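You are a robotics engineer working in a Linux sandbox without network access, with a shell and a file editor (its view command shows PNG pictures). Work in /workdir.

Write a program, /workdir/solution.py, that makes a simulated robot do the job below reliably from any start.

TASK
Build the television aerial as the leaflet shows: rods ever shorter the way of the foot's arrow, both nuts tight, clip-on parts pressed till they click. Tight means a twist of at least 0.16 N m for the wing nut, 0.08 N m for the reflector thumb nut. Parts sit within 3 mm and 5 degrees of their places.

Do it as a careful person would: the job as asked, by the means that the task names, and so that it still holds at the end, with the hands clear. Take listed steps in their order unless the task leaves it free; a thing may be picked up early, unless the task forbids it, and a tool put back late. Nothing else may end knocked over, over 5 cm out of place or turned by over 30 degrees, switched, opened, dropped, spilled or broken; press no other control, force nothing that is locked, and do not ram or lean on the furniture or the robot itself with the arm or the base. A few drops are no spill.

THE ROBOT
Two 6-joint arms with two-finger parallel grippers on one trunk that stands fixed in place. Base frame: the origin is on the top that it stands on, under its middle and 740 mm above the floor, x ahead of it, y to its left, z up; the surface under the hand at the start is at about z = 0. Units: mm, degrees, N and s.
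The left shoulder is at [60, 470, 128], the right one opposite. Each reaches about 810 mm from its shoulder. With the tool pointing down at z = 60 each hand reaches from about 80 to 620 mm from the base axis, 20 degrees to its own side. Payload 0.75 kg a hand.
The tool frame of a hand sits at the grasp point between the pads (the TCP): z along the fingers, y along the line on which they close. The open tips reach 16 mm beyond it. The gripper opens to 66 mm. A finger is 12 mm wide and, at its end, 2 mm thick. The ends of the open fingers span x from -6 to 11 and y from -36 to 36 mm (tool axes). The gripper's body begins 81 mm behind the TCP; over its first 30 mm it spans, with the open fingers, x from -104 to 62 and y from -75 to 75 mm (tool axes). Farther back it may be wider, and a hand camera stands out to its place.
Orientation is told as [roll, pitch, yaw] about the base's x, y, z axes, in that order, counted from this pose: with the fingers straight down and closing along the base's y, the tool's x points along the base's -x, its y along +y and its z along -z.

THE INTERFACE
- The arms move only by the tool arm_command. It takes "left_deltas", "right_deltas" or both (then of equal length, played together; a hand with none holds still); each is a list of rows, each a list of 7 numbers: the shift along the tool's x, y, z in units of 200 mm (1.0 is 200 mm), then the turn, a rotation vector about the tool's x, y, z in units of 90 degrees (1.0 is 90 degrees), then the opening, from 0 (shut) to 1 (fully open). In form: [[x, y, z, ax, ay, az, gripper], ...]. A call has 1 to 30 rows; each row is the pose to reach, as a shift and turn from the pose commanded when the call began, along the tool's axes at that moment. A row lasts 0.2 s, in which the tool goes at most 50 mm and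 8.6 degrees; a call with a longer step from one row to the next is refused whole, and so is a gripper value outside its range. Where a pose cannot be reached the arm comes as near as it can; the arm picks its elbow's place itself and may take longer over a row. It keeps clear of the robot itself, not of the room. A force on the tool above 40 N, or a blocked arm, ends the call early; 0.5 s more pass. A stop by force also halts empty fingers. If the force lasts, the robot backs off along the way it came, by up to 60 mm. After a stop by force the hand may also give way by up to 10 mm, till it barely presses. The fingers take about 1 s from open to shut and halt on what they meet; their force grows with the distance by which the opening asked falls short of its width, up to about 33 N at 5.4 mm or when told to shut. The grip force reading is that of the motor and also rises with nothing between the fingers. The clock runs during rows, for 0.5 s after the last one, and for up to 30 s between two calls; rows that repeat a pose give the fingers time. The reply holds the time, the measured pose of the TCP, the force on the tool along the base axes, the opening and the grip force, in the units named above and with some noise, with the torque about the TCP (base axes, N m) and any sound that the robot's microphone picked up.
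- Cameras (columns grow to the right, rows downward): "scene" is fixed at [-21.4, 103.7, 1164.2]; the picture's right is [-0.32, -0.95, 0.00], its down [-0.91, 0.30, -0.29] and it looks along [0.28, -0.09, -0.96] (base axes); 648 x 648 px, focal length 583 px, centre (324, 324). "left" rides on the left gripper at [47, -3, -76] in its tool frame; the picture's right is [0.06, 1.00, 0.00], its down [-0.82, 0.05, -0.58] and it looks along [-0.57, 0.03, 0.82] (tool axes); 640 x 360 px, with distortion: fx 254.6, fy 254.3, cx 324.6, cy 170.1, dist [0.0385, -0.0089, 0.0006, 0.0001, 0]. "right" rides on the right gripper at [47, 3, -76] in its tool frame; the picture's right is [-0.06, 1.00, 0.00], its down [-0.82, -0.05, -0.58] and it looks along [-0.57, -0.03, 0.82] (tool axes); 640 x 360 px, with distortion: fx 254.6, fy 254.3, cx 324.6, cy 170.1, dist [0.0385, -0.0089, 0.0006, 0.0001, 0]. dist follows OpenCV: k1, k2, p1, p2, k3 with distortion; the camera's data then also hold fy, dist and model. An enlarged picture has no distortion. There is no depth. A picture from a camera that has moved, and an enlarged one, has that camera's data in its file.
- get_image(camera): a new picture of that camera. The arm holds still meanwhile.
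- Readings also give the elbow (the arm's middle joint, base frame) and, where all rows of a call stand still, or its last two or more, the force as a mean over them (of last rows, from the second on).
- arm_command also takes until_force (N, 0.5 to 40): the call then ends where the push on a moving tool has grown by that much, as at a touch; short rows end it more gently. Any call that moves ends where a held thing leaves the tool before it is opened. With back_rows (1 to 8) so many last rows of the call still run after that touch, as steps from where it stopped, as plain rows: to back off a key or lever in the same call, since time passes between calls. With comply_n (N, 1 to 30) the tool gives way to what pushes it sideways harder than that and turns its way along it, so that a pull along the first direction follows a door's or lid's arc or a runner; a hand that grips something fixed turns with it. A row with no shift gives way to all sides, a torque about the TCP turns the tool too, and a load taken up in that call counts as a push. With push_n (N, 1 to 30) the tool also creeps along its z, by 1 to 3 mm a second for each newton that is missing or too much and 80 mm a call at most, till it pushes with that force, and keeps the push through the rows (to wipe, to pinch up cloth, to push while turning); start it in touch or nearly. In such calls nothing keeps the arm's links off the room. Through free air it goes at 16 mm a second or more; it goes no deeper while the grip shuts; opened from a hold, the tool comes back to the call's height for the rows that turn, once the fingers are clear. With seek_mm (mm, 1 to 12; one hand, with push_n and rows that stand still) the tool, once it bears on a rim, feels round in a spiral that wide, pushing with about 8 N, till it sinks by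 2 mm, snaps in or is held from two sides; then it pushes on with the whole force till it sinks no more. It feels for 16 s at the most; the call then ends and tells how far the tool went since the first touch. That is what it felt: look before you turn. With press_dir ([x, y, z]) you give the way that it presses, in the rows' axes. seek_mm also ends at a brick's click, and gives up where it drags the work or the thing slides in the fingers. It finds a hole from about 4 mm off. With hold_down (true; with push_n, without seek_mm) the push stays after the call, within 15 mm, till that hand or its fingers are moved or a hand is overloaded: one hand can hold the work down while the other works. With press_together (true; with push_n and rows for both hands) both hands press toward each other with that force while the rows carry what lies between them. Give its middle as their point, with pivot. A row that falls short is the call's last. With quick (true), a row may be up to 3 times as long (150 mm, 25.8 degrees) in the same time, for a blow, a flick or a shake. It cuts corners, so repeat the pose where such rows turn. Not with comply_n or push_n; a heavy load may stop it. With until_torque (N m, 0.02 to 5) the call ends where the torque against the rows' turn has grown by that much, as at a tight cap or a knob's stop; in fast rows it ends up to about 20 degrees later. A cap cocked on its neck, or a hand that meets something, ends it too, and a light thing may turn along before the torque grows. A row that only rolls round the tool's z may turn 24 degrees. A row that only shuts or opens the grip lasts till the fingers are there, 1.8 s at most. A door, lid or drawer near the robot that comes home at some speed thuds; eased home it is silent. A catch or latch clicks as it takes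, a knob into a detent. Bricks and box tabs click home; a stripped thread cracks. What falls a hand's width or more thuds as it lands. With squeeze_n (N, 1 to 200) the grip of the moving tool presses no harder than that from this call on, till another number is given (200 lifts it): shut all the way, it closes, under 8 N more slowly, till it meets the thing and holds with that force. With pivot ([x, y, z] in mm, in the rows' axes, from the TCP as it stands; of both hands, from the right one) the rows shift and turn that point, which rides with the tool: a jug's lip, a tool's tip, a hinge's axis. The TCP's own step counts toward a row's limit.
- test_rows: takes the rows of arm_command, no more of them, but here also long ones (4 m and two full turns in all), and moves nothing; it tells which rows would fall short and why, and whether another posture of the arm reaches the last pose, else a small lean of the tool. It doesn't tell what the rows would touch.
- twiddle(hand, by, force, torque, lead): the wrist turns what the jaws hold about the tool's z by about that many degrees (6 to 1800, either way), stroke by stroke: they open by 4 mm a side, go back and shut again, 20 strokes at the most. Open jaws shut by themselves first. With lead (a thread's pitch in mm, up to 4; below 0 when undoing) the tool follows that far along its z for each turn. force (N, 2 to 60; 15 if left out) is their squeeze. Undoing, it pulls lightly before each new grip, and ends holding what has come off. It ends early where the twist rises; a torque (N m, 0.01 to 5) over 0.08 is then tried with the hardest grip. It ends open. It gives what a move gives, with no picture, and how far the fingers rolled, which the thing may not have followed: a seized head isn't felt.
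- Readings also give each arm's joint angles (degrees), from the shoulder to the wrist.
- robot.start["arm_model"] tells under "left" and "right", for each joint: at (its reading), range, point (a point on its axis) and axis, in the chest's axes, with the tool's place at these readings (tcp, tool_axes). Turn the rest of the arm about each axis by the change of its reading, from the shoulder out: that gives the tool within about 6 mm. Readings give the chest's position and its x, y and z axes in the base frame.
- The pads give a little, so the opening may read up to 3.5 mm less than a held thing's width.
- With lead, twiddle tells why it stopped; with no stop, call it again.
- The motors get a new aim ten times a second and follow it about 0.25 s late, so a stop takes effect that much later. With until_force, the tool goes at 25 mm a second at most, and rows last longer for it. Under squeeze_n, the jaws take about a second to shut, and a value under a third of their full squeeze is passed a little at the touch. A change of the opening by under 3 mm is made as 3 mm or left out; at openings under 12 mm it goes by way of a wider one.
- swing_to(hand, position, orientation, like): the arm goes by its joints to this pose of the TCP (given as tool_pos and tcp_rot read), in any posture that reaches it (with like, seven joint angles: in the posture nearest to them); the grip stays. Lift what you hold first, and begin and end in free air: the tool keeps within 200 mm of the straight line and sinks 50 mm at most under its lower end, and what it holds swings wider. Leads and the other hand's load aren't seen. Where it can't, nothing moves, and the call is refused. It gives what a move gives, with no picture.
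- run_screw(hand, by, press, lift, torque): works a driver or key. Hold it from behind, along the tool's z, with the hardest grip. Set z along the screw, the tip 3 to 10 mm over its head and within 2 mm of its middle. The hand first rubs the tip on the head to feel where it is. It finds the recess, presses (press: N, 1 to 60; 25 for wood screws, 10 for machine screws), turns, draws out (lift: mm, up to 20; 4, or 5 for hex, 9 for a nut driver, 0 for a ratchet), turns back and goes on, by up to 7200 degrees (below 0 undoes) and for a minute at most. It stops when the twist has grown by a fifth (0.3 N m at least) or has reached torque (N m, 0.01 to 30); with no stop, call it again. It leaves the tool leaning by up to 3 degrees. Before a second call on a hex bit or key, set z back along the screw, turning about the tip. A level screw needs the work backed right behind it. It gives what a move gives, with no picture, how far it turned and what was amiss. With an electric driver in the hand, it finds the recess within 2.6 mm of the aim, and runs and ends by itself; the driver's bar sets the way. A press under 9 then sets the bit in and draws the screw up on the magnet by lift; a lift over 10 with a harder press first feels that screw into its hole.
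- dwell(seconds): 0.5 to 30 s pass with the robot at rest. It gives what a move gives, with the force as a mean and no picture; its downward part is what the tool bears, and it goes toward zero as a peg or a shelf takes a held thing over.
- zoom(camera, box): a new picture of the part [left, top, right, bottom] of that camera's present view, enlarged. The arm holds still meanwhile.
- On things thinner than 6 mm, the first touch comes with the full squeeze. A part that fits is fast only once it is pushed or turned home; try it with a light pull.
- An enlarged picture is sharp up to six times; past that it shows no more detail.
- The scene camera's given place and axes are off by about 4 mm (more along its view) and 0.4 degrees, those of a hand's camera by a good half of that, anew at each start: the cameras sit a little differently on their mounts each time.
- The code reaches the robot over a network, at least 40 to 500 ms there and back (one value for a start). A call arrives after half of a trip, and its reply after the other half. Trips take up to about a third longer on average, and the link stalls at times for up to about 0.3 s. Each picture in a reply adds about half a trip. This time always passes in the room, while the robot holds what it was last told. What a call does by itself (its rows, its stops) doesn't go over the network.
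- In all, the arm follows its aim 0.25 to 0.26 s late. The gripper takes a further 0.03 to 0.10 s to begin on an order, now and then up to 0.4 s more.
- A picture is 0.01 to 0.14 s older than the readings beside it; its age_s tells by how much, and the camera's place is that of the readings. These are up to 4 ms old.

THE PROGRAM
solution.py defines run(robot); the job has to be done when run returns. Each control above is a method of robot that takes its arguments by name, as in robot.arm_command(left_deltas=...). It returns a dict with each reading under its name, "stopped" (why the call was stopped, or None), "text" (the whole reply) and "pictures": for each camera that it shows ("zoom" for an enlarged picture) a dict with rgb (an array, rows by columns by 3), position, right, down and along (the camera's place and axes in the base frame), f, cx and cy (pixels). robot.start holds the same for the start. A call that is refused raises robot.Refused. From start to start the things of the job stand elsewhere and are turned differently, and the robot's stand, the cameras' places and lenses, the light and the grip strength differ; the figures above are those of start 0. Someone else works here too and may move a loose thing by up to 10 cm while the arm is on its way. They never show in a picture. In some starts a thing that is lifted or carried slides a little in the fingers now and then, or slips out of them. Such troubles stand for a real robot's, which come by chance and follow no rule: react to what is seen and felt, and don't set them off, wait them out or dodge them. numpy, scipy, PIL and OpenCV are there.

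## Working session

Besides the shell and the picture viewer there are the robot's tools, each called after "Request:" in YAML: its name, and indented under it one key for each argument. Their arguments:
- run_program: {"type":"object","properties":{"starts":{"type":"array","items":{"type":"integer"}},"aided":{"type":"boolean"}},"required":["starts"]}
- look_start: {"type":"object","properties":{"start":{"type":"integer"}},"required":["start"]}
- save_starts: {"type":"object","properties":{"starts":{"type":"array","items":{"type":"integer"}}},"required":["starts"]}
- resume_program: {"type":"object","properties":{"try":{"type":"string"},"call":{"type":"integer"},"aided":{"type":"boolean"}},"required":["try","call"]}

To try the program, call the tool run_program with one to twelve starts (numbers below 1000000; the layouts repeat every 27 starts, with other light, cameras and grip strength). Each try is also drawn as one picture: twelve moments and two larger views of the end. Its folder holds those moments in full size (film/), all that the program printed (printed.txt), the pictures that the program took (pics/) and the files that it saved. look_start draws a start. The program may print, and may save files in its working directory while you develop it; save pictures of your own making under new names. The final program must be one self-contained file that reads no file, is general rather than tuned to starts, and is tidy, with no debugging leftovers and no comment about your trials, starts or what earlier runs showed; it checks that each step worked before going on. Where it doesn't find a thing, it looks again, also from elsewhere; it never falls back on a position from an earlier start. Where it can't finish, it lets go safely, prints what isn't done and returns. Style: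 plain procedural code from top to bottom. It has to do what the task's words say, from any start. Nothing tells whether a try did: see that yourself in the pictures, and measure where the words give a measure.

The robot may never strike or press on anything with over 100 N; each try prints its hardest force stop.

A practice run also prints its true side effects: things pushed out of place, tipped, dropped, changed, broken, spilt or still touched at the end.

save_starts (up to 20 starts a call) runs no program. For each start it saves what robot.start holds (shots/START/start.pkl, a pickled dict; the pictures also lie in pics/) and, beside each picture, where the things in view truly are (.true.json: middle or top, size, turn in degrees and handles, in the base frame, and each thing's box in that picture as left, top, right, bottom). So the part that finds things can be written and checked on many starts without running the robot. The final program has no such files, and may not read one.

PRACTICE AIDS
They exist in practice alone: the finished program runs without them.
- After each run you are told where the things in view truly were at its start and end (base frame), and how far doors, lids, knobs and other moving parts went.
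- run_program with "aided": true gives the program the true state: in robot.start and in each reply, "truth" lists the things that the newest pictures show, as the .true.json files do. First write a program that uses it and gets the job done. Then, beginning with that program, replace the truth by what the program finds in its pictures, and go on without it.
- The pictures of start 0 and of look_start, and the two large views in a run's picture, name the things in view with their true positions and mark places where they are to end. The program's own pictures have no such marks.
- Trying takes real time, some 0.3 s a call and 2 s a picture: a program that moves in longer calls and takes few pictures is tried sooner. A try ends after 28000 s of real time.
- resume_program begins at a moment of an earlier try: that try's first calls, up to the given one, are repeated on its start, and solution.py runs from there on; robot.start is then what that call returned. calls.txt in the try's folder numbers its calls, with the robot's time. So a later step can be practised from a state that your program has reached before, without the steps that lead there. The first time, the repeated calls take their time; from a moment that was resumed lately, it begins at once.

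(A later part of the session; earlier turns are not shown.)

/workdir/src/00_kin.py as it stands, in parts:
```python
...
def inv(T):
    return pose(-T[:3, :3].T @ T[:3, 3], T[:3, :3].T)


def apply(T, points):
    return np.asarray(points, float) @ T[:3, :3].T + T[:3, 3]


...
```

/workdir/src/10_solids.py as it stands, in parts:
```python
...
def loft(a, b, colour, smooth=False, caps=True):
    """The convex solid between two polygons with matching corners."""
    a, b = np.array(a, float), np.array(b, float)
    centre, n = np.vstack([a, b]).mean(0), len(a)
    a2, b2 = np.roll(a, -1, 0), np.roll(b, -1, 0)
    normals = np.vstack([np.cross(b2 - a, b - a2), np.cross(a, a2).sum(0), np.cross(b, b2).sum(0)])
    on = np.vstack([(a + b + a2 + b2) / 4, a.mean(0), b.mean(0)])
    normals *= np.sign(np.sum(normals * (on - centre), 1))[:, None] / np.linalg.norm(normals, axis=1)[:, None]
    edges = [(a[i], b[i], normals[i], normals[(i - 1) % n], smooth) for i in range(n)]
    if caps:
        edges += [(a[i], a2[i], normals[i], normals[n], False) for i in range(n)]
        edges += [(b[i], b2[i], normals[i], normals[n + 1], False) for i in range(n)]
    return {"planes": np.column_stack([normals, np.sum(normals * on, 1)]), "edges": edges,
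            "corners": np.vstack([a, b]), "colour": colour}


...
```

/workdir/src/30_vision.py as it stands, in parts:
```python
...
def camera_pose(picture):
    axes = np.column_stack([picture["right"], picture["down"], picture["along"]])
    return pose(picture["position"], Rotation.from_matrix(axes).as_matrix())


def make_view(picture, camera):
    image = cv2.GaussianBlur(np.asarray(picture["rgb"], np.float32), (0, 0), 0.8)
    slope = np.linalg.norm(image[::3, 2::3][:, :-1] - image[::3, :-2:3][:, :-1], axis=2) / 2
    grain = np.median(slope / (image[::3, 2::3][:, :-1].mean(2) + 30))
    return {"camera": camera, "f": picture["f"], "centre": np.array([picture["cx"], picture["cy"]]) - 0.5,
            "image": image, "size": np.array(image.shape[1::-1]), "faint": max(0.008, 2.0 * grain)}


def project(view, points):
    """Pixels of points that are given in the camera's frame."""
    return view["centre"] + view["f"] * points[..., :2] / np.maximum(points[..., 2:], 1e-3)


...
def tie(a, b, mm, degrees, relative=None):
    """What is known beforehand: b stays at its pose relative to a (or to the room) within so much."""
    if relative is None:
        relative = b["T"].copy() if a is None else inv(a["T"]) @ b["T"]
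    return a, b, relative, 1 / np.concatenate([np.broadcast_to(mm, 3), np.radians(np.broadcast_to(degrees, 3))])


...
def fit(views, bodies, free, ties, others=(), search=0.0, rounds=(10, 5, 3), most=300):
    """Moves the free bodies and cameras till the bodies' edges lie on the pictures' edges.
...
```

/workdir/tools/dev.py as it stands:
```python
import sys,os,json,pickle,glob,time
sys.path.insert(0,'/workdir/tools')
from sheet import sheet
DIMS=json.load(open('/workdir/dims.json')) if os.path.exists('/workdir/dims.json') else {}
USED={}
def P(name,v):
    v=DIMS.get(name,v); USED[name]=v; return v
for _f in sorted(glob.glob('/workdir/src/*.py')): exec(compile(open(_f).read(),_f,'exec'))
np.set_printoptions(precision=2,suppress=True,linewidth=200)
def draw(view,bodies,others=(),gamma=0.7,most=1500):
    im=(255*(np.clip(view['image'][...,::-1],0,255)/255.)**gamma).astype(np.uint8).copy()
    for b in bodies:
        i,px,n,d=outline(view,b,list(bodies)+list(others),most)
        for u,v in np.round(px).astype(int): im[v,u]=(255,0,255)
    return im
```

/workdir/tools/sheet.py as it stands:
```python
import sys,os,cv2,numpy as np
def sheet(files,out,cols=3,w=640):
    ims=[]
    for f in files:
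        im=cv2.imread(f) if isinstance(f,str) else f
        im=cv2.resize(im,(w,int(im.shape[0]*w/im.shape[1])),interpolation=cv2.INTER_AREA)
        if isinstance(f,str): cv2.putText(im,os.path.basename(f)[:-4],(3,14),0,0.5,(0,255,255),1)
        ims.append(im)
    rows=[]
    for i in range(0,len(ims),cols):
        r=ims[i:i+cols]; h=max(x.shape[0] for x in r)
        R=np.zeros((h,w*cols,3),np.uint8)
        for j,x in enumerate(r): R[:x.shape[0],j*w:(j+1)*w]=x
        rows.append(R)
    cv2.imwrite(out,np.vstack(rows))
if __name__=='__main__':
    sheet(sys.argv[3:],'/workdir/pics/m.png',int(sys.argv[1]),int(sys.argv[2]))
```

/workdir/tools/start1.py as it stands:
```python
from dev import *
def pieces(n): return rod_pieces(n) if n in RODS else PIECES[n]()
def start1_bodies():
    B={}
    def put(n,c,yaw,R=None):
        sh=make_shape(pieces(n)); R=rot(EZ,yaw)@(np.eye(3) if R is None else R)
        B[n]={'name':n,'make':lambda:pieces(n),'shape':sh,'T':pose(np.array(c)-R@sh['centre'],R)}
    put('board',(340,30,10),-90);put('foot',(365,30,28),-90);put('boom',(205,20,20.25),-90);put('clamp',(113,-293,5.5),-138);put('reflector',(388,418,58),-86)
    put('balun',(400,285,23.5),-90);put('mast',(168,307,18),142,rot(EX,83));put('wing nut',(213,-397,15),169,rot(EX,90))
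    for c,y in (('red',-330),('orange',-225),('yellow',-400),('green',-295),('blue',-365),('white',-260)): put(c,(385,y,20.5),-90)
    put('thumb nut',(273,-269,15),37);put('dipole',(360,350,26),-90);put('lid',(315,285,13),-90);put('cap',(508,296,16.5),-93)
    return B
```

View /tmp/v/scene9.png

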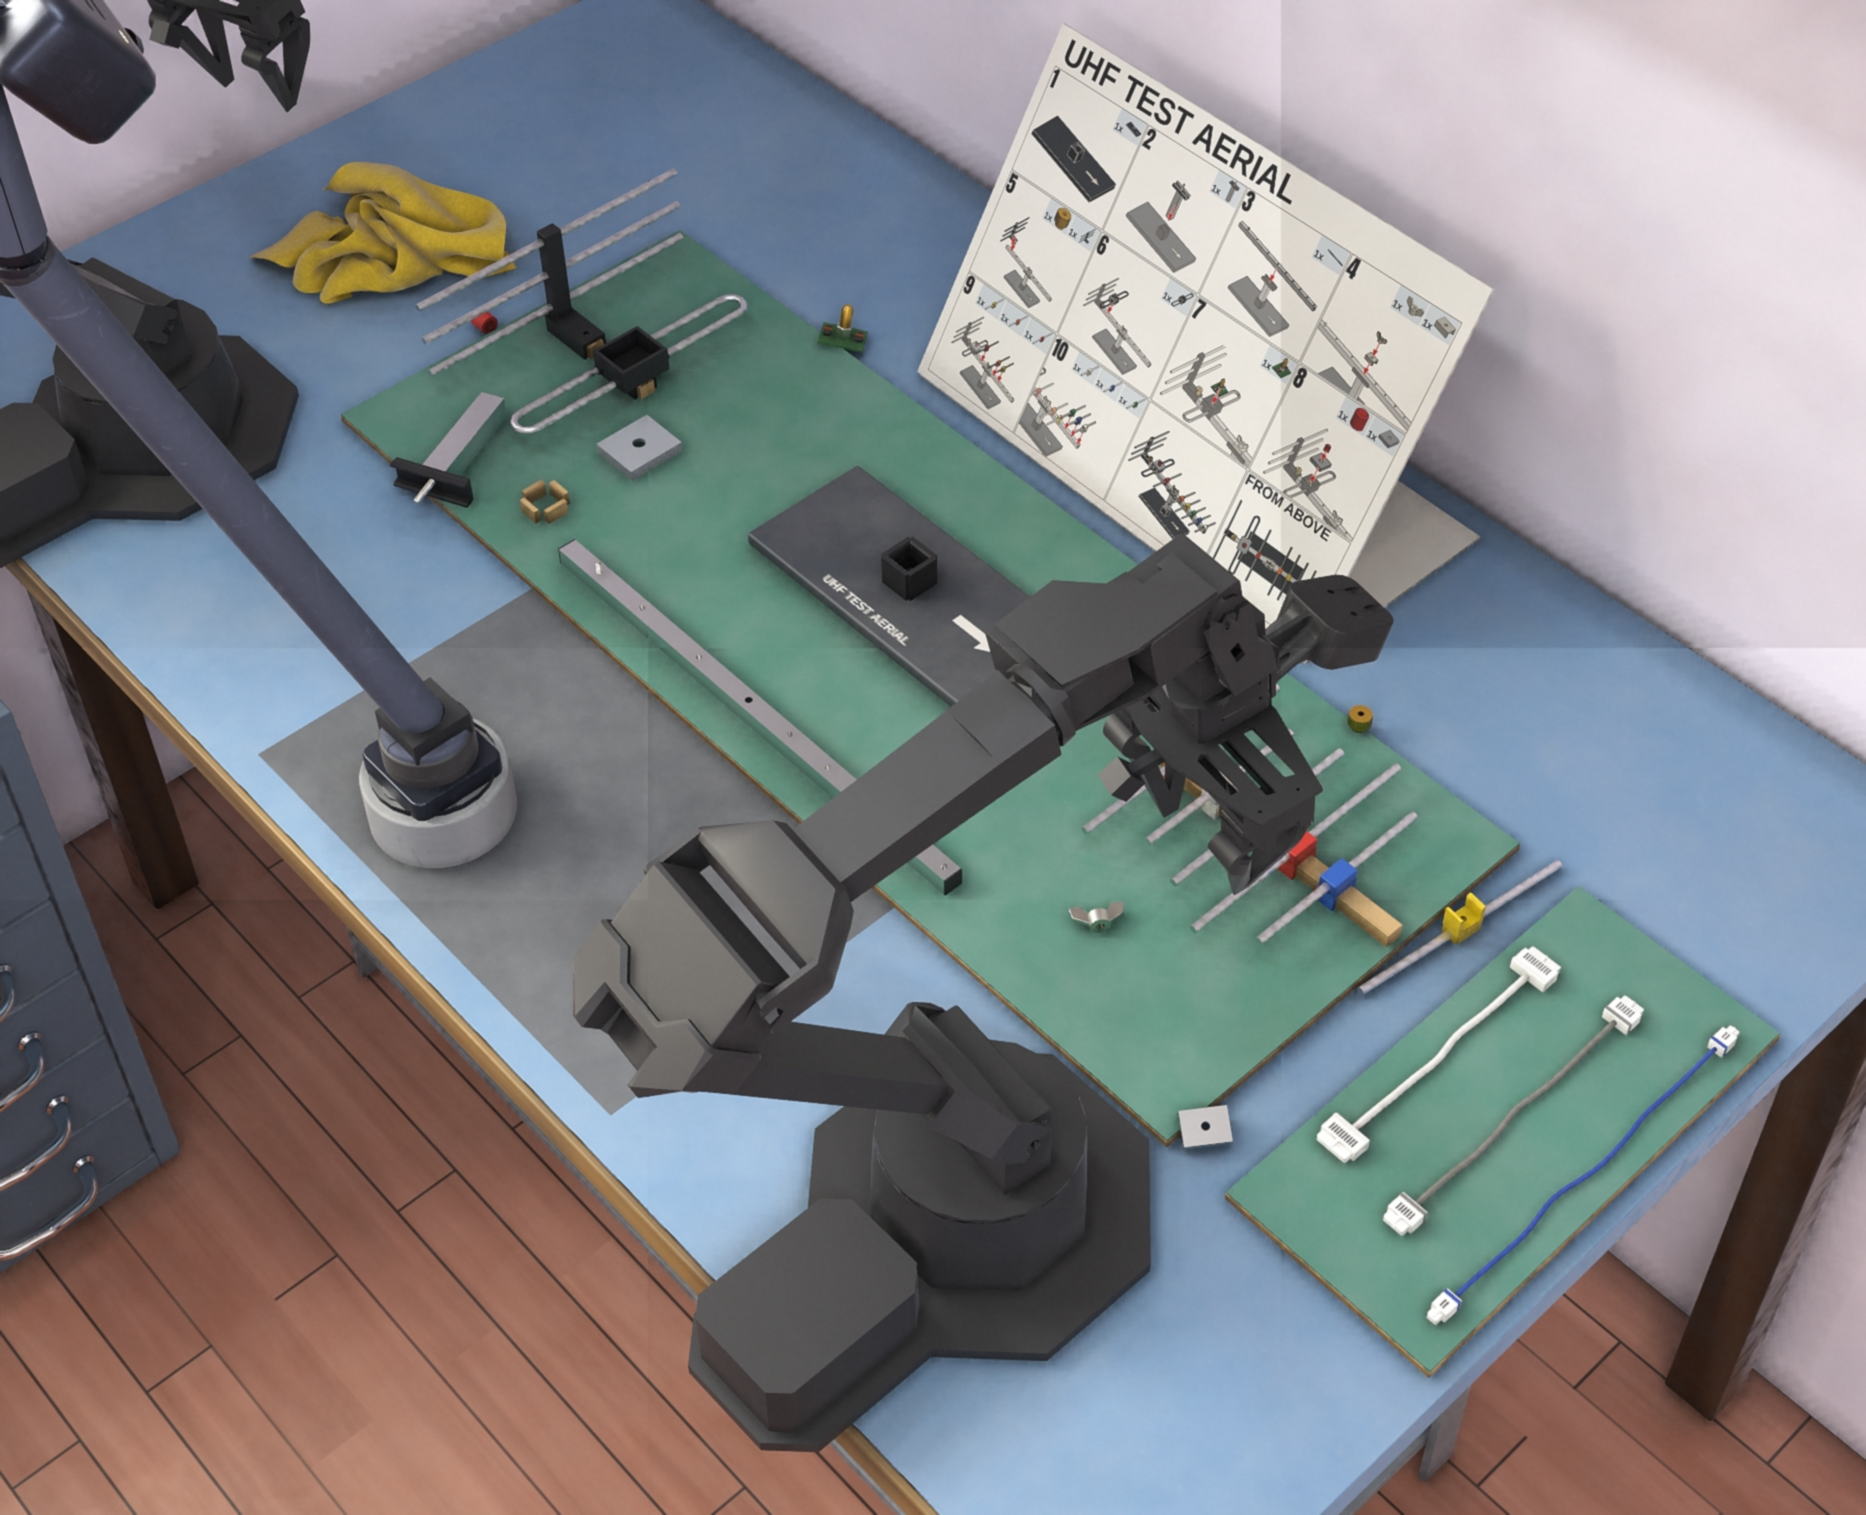

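View /tmp/v/hand9.png

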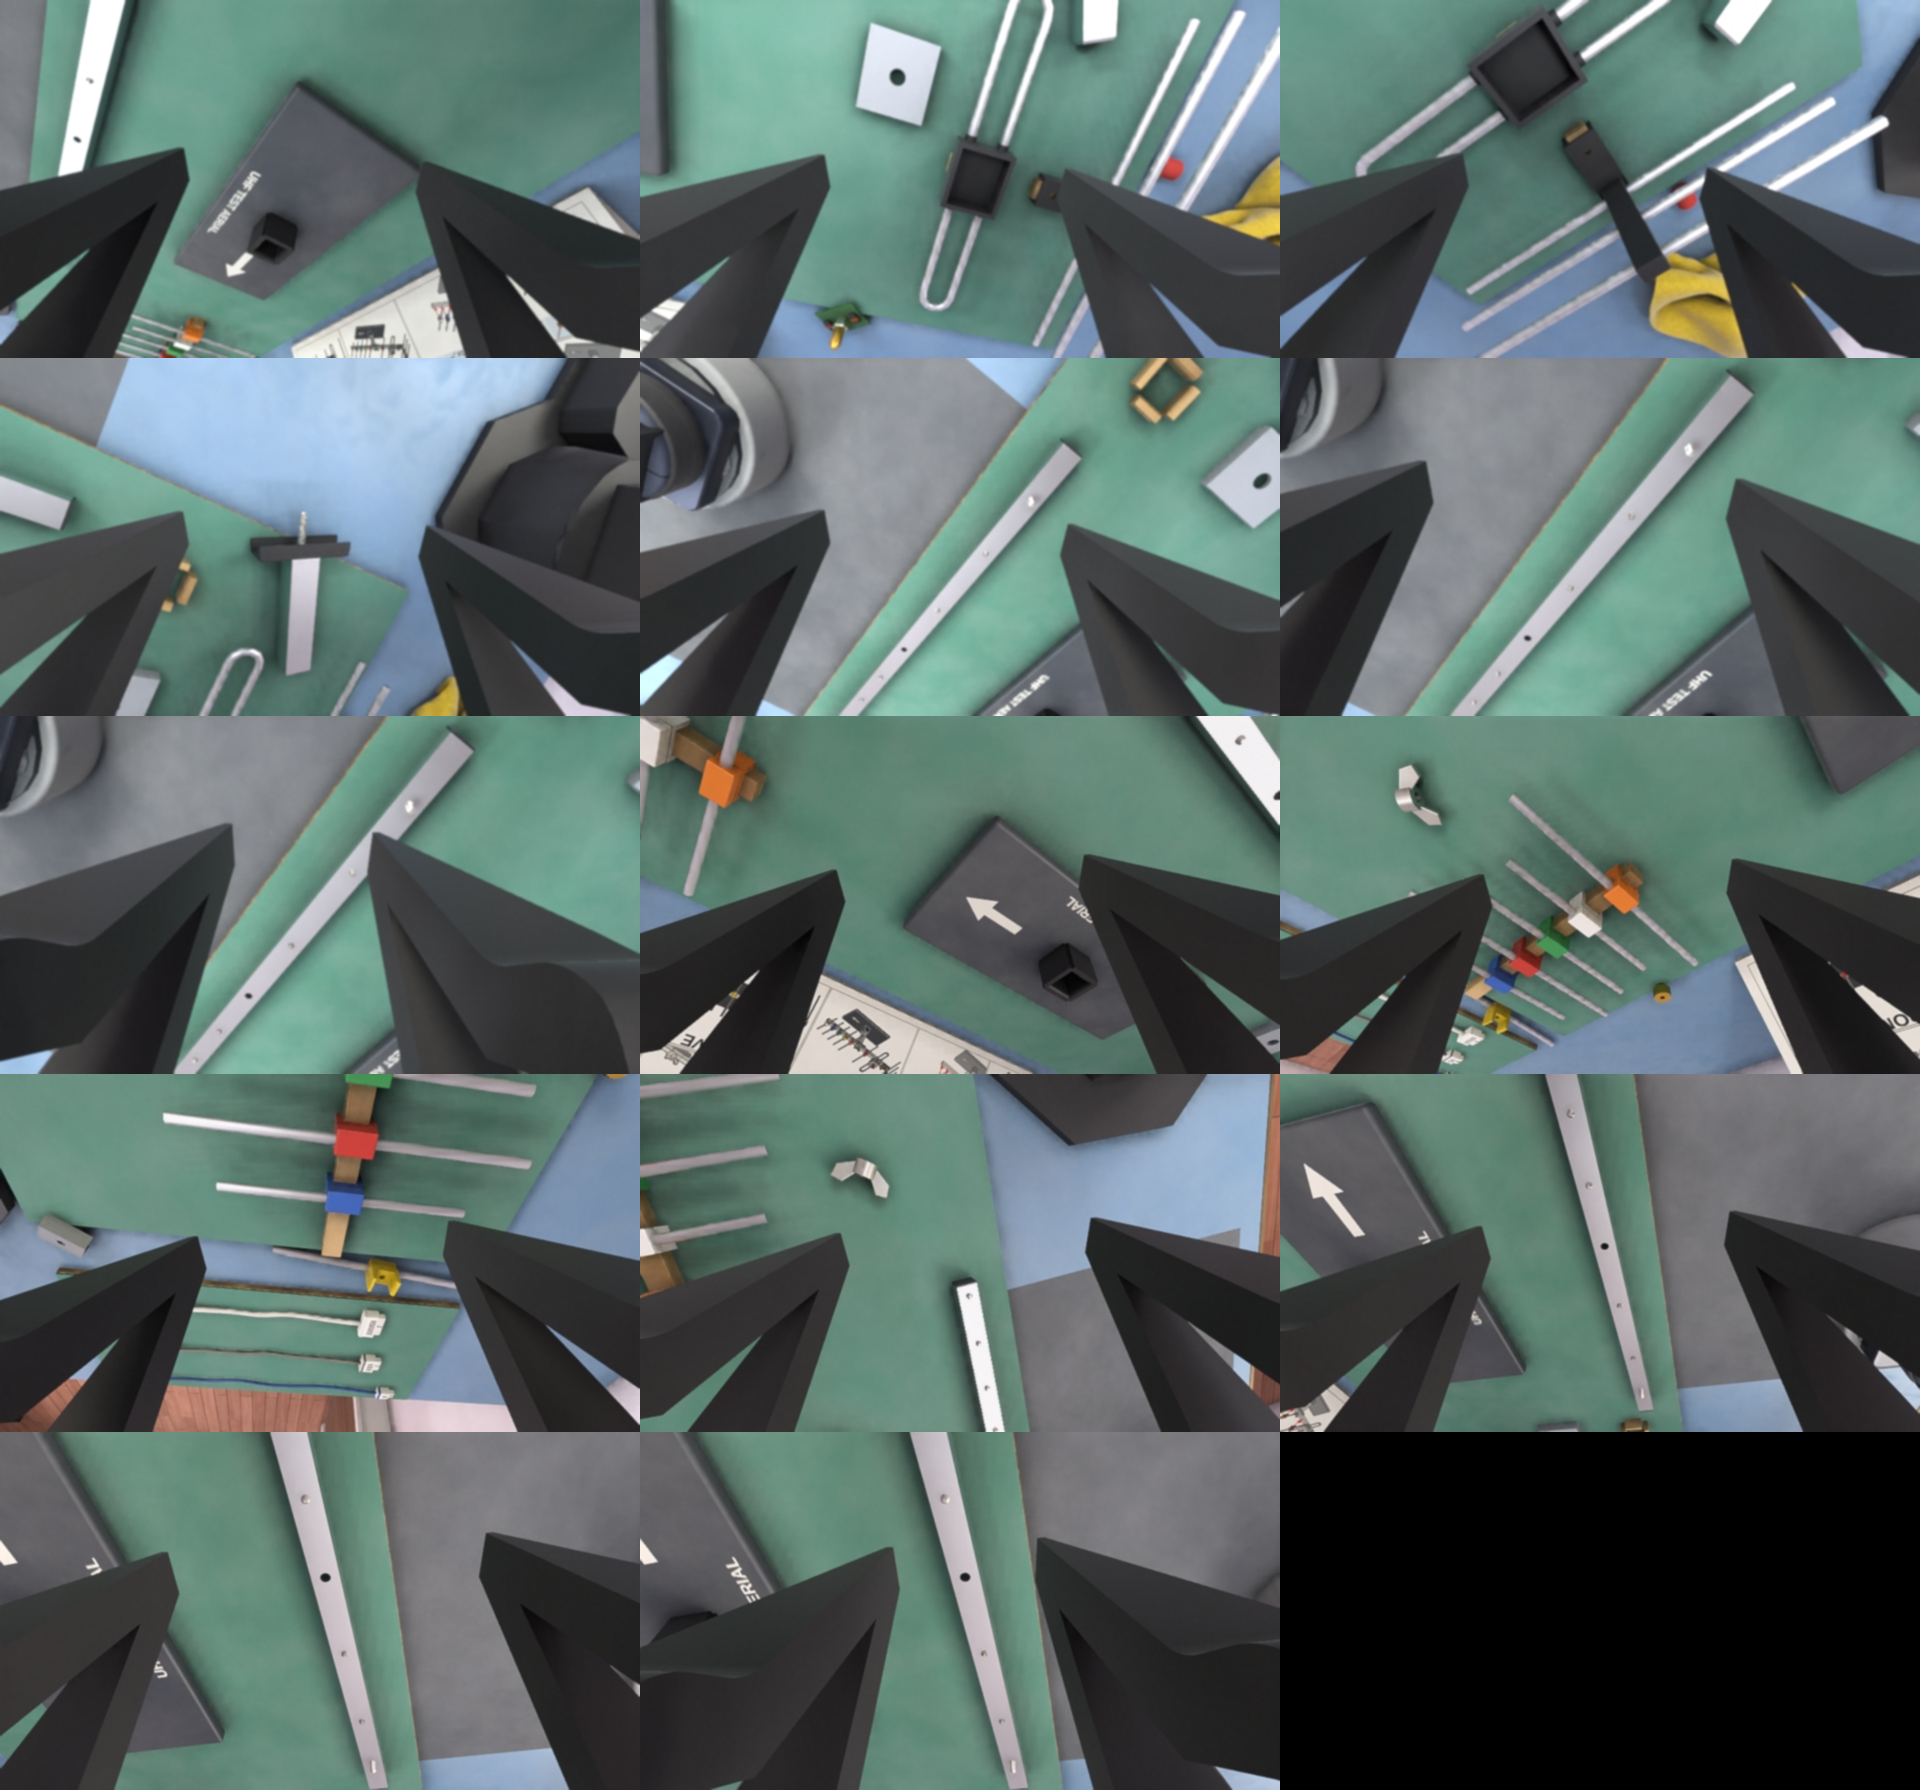

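```bash
cd /workdir && cat > /tmp/a.py <<'E'
import sys; sys.path.insert(0,'/workdir/tools')
from dev import *
ims=[]
for n in (14,16,5,2,11,9):
    s=pickle.load(open(f'runs/011_start{n}/survey.pkl','rb'))['scene']
    v,u=np.mgrid[0:660,0:1400]; P3=np.stack([660.-v,650.-u,0*u+12.],-1)
    px=project(s,apply(inv(s['T']),P3.reshape(-1,3))).reshape(660,1400,2).astype(np.float32)
    ims.append(cv2.resize(cv2.remap(s['image'],px,None,cv2.INTER_LINEAR)[...,::-1],None,fx=.7,fy=.7,interpolation=cv2.INTER_AREA))
    print(n,s['T'][:3,3])
cv2.imwrite('/tmp/v/a.png',np.vstack([np.hstack(ims[i:i+2]) for i in (0,2,4)]))
E
python /tmp/a.py
```

```text
14 [ -246.  -1034.9   936.3]
16 [-144.1  642.  1247.3]
5 [-248.5  102.7 1452.5]
2 [   6.1  161.8 1089.1]
11 [ -47.7  -73.6 1214.6]
9 [ -524.7 -1090.8  1410.9]
```

View /tmp/v/a.png

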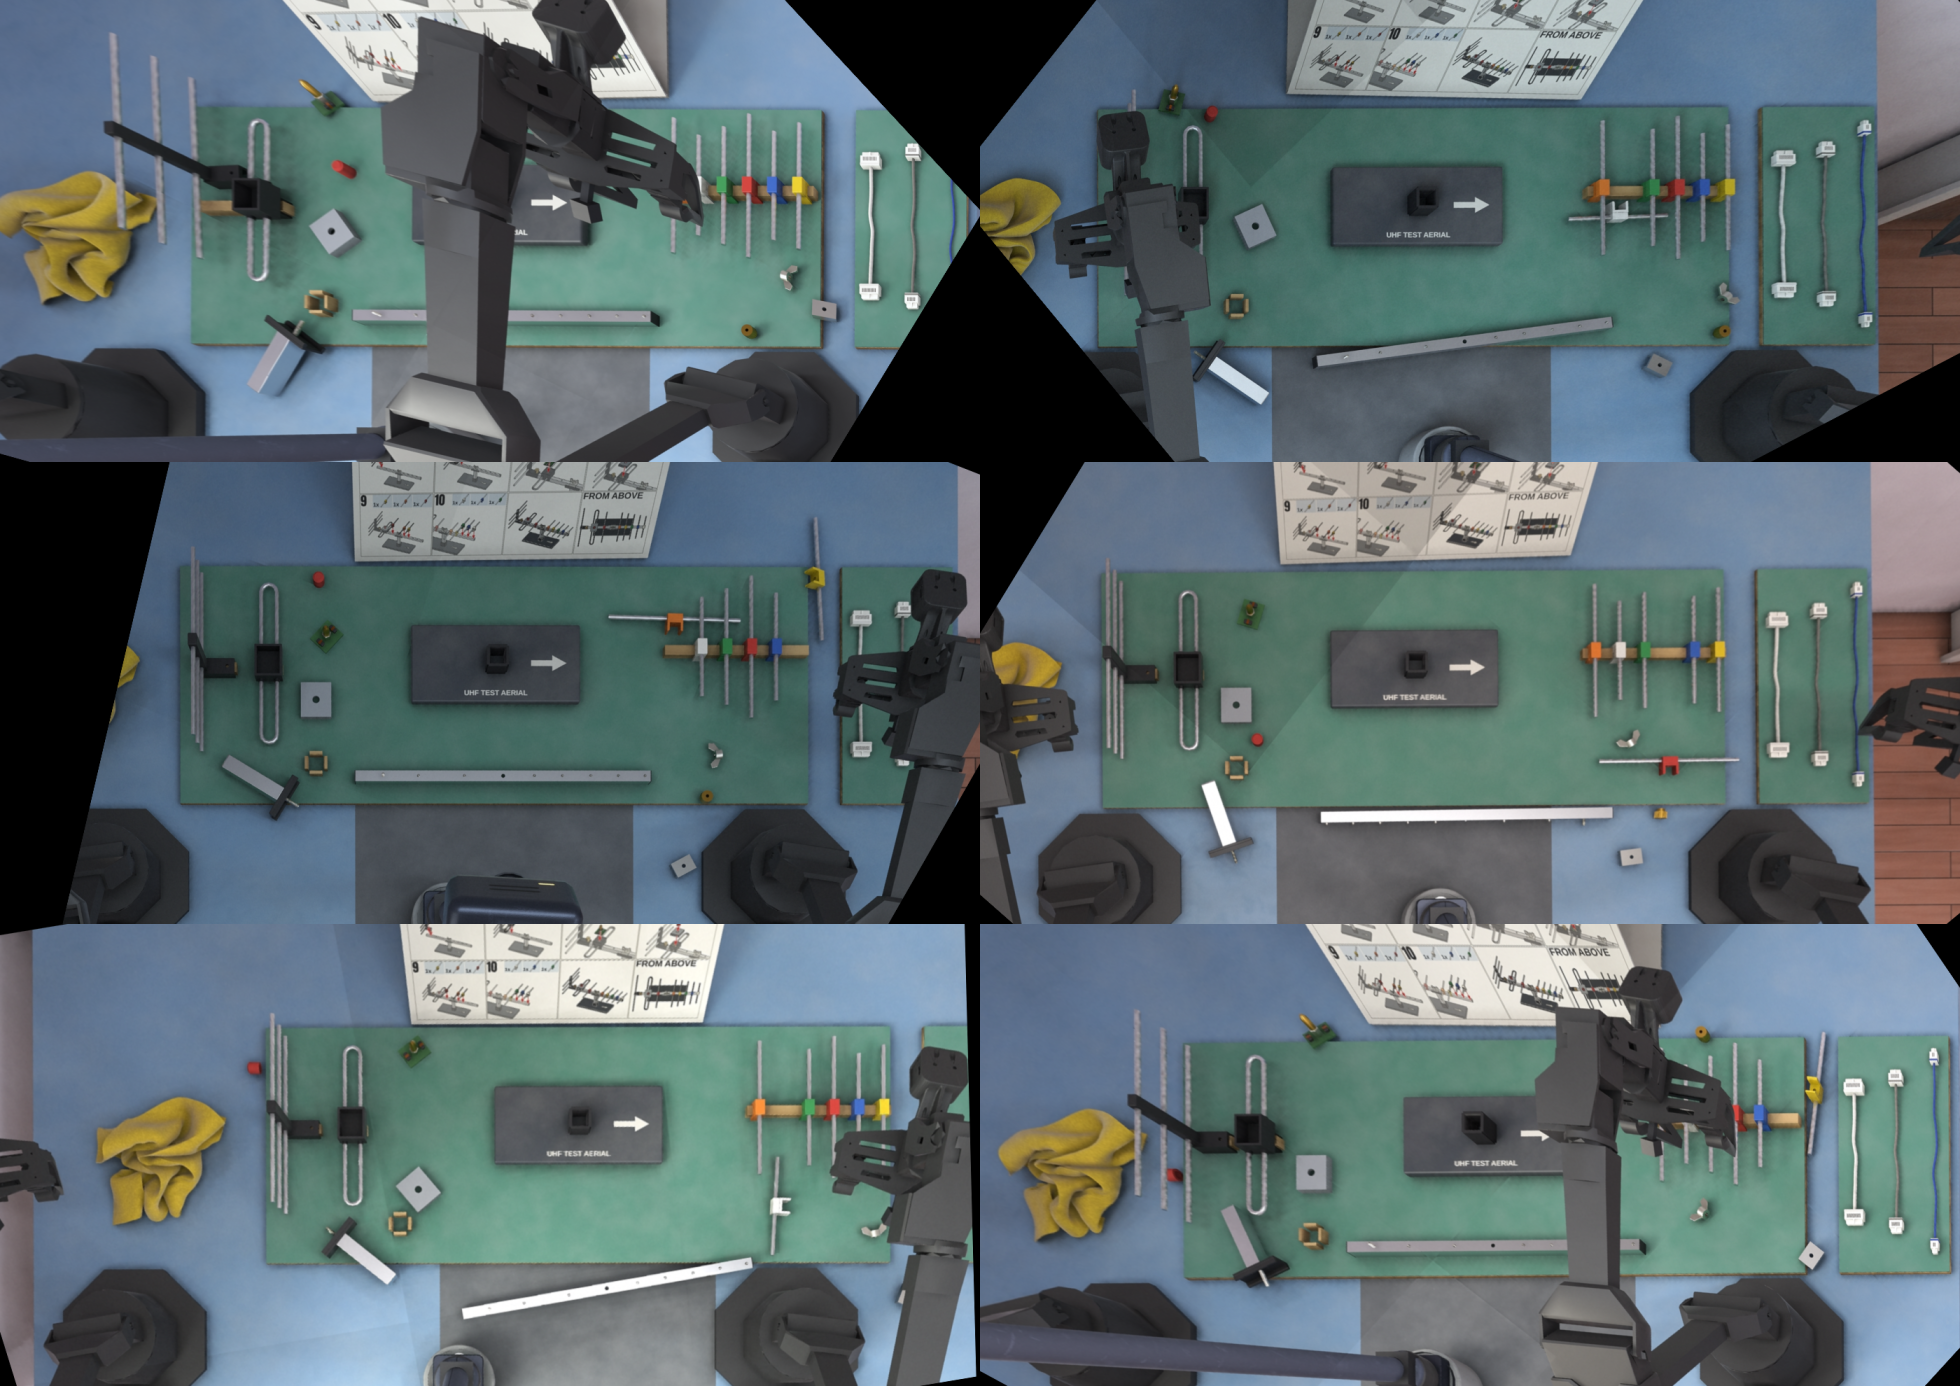

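```bash
cd /workdir && cat > src/70_find.py <<'E'


# ---------------------------------------------------------------- finding things whose place is not known
# A colour is a range of log(red / green), log(blue / green) and log brightness, in the light that makes the mat MAT.

MAT = np.array([-0.40, -0.13, 0.0])
COLOURS = {"metal": ((-0.15, 0.12), (-0.08, 0.12), (-0.35, 1.5)), "grey": ((-0.06, 0.08), (-0.02, 0.12), (0.0, 1.0)),
           "white": ((-0.06, 0.1), (-0.1, 0.06), (0.15, 1.5)), "black": ((-0.15, 0.12), (-0.1, 0.12), (-3, -0.4)),
           "dark": ((-0.1, 0.1), (-0.05, 0.15), (-3, -0.1)), "red": ((0.7, 2.0), (-0.2, 0.15), (-1, 0.5)),
           "orange": ((0.4, 0.9), (-1.4, -0.45), (-0.6, 0.6)), "yellow": ((0.05, 0.3), (-2, -0.7), (-0.4, 0.8)),
           "green": ((-1.2, -0.55), (-1, -0.35), (-0.6, 0.4)), "blue": ((-1, -0.35), (0.45, 1), (-0.6, 0.4)),
           "brass": ((0.1, 0.5), (-1.5, -0.55), (-1, 0.6)), "board": ((-1.2, -0.45), (-0.9, -0.3), (-1.2, -0.1)),
           "mat": ((-0.5, -0.3), (-0.2, -0.06), (-0.4, 0.4)), "wood": ((0.15, 0.35), (-0.6, -0.25), (-0.4, 0.6))}
LABELS = {colour: i + 1 for i, colour in enumerate(COLOURS)}


def tints(image):
    red, green, blue = np.moveaxis(np.log(image + 12), -1, 0)
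    return np.stack([red - green, blue - green, np.log(image.mean(-1) + 12)], -1)


def paint(view, bodies, skip=()):
    """A picture of the bodies in which each pixel holds the label of its colour."""
    canvas, back = np.zeros(view["size"][::-1], np.uint8), inv(view["camera"]["T"])
    for body in bodies:
        for solid in sorted(body["shape"]["solids"], key=lambda s: -s["size"]):
            corners = apply(back @ body["T"], solid["corners"])
            if corners[:, 2].max() > 20 and solid["colour"] not in skip:
                corners[:, 2] = np.maximum(corners[:, 2], 5)
                hull = cv2.convexHull(np.int32(16 * np.clip(project(view, corners), -2e4, 2e4)))
                cv2.fillConvexPoly(canvas, hull, LABELS[solid["colour"]], shift=4)
    return canvas
E
sed -i 's/"corners": np.vstack(\[a, b\]), "colour": colour}/"corners": np.vstack([a, b]), "colour": colour, "size": np.linalg.norm(np.vstack([a, b]) - centre, axis=1).max()}/' src/10_solids.py
cat > /tmp/a.py <<'E'
import sys; sys.path.insert(0,'/workdir/tools')
from start1 import *
B=start1_bodies(); BB=list(B.values())
D=pickle.load(open('runs/004_start1/tiles.pkl','rb')); scam={'T':camera_pose(D['scene'])}
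SV=[make_view(p,scam) for p in D['tiles']]
fit(SV,[B[n] for n in('foot','boom','lid','dipole','red','orange','balun')],[scam],[tie(None,scam,6,0.5)],search=20)
S={}
for v in SV:
    L=paint(v,BB); t=tints(v['image']); m=L==LABELS['mat']
    if m.sum()<20000: continue
    ref=np.median(t[m],0); t=t-ref+MAT
    for n,b in B.items():
        l=paint(v,[b])
        for c,k in LABELS.items():
            m=cv2.erode(np.uint8((l==k)&(L==k)),np.ones((3,3)))>0
            if m.sum()>20: S.setdefault((c,n),[]).append(t[m])
    print(ref)
for k in sorted(S): print(k,*np.percentile(np.vstack(S[k]),[10,50,90],axis=0).T)
E
python /tmp/a.py
```

```text
[-0.2  -0.22  4.92]
[-0.2  -0.22  4.92]
[-0.2  -0.22  4.87]
[-0.2  -0.23  4.85]
[-0.2  -0.23  4.85]
[-0.2  -0.22  4.86]
[-0.2  -0.22  4.89]
[-0.21 -0.23  4.89]
[-0.2  -0.23  4.84]
[-0.2  -0.23  4.83]
('black', 'dipole') [-0.17 -0.08 -0.06] [-0.03  0.    0.02] [-1.26 -1.   -0.63]
('black', 'foot') [-0.1  -0.08 -0.06] [0.01 0.03 0.05] [-1.3  -0.87 -0.6 ]
('black', 'mast') [-0.2  -0.09 -0.08] [-0.04  0.01  0.03] [-0.58 -0.41 -0.33]
('black', 'reflector') [-0.16 -0.08 -0.06] [-0.05  0.01  0.03] [-1.12 -0.75 -0.28]
('blue', 'blue') [-0.44 -0.42 -0.05] [0.1  0.48 0.52] [-0.63 -0.02  0.03]
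('board', 'balun') [-0.49 -0.47 -0.44] [-0.42 -0.4  -0.36] [-0.52 -0.35 -0.27]
('brass', 'balun') [-0.1   0.04  0.16] [-0.92 -0.73 -0.53] [-0.63 -0.24  0.03]
('brass', 'thumb nut') [-0.23  0.17  0.2 ] [-0.81 -0.74 -0.57] [-0.75 -0.2  -0.12]
('dark', 'balun') [-0.22 -0.06  0.4 ] [-0.59 -0.13 -0.  ] [-0.87 -0.62 -0.38]
('dark', 'foot') [-0.13 -0.1  -0.08] [0.   0.03 0.04] [-0.38 -0.25 -0.15]
('green', 'green') [-0.73 -0.68 -0.13] [-0.49 -0.45 -0.11] [-0.65 -0.13 -0.  ]
('grey', 'lid') [-0.14 -0.1  -0.1 ] [0.   0.02 0.02] [-0.02  0.36  0.39]
('mat', 'board') [-0.43 -0.4  -0.37] [-0.14 -0.13 -0.12] [-0.21  0.    0.08]
('metal', 'balun') [-0.44 -0.15  0.03] [-0.91 -0.45 -0.18] [-0.72 -0.52  0.13]
('metal', 'blue') [-0.12 -0.07 -0.05] [-0.01  0.02  0.03] [0.19 0.36 0.49]
('metal', 'boom') [-0.39 -0.07 -0.06] [-0.11 -0.    0.01] [-0.24  0.36  0.39]
('metal', 'clamp') [-0.22 -0.06 -0.06] [-0.03 -0.03  0.09] [-0.21  0.35  0.37]
('metal', 'dipole') [-0.16 -0.07 -0.05] [-0.01  0.02  0.04] [0.17 0.35 0.44]
('metal', 'green') [-0.12 -0.07 -0.05] [-0.01  0.01  0.03] [0.2  0.34 0.48]
('metal', 'mast') [-0.2  -0.2  -0.18] [0.03 0.04 0.07] [0.04 0.72 0.72]
('metal', 'orange') [-0.12 -0.07 -0.05] [-0.01  0.01  0.02] [0.2  0.34 0.47]
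('metal', 'red') [-0.12 -0.07 -0.05] [-0.01  0.01  0.03] [0.2  0.35 0.49]
('metal', 'reflector') [-0.11 -0.06 -0.05] [-0.01  0.02  0.05] [0.23 0.33 0.41]
('metal', 'white') [-0.12 -0.06 -0.05] [-0.01  0.01  0.03] [0.19 0.34 0.47]
('metal', 'wing nut') [-0.23 -0.07 -0.03] [-0.13 -0.05 -0.03] [-0.31  0.35  0.54]
('metal', 'yellow') [-0.12 -0.07 -0.05] [-0.01  0.02  0.03] [0.19 0.36 0.5 ]
('orange', 'orange') [0.07 0.4  0.44] [-0.7  -0.61 -0.1 ] [-0.35  0.17  0.21]
('red', 'cap') [0.66 0.81 0.88] [-0.11 -0.09 -0.06] [-0.35 -0.08  0.04]
('red', 'red') [0.13 0.72 0.85] [-0.19 -0.08 -0.03] [-0.63 -0.02  0.04]
('white', 'white') [-0.14 -0.11 -0.04] [-0.08 -0.02 -0.01] [-0.    0.58  0.63]
('wood', 'board') [-0.05  0.08  0.11] [-0.36 -0.31 -0.24] [-0.43 -0.08  0.27]
('yellow', 'yellow') [-0.04  0.02  0.06] [-1.18 -1.08 -0.32] [-0.34  0.3   0.34]
```

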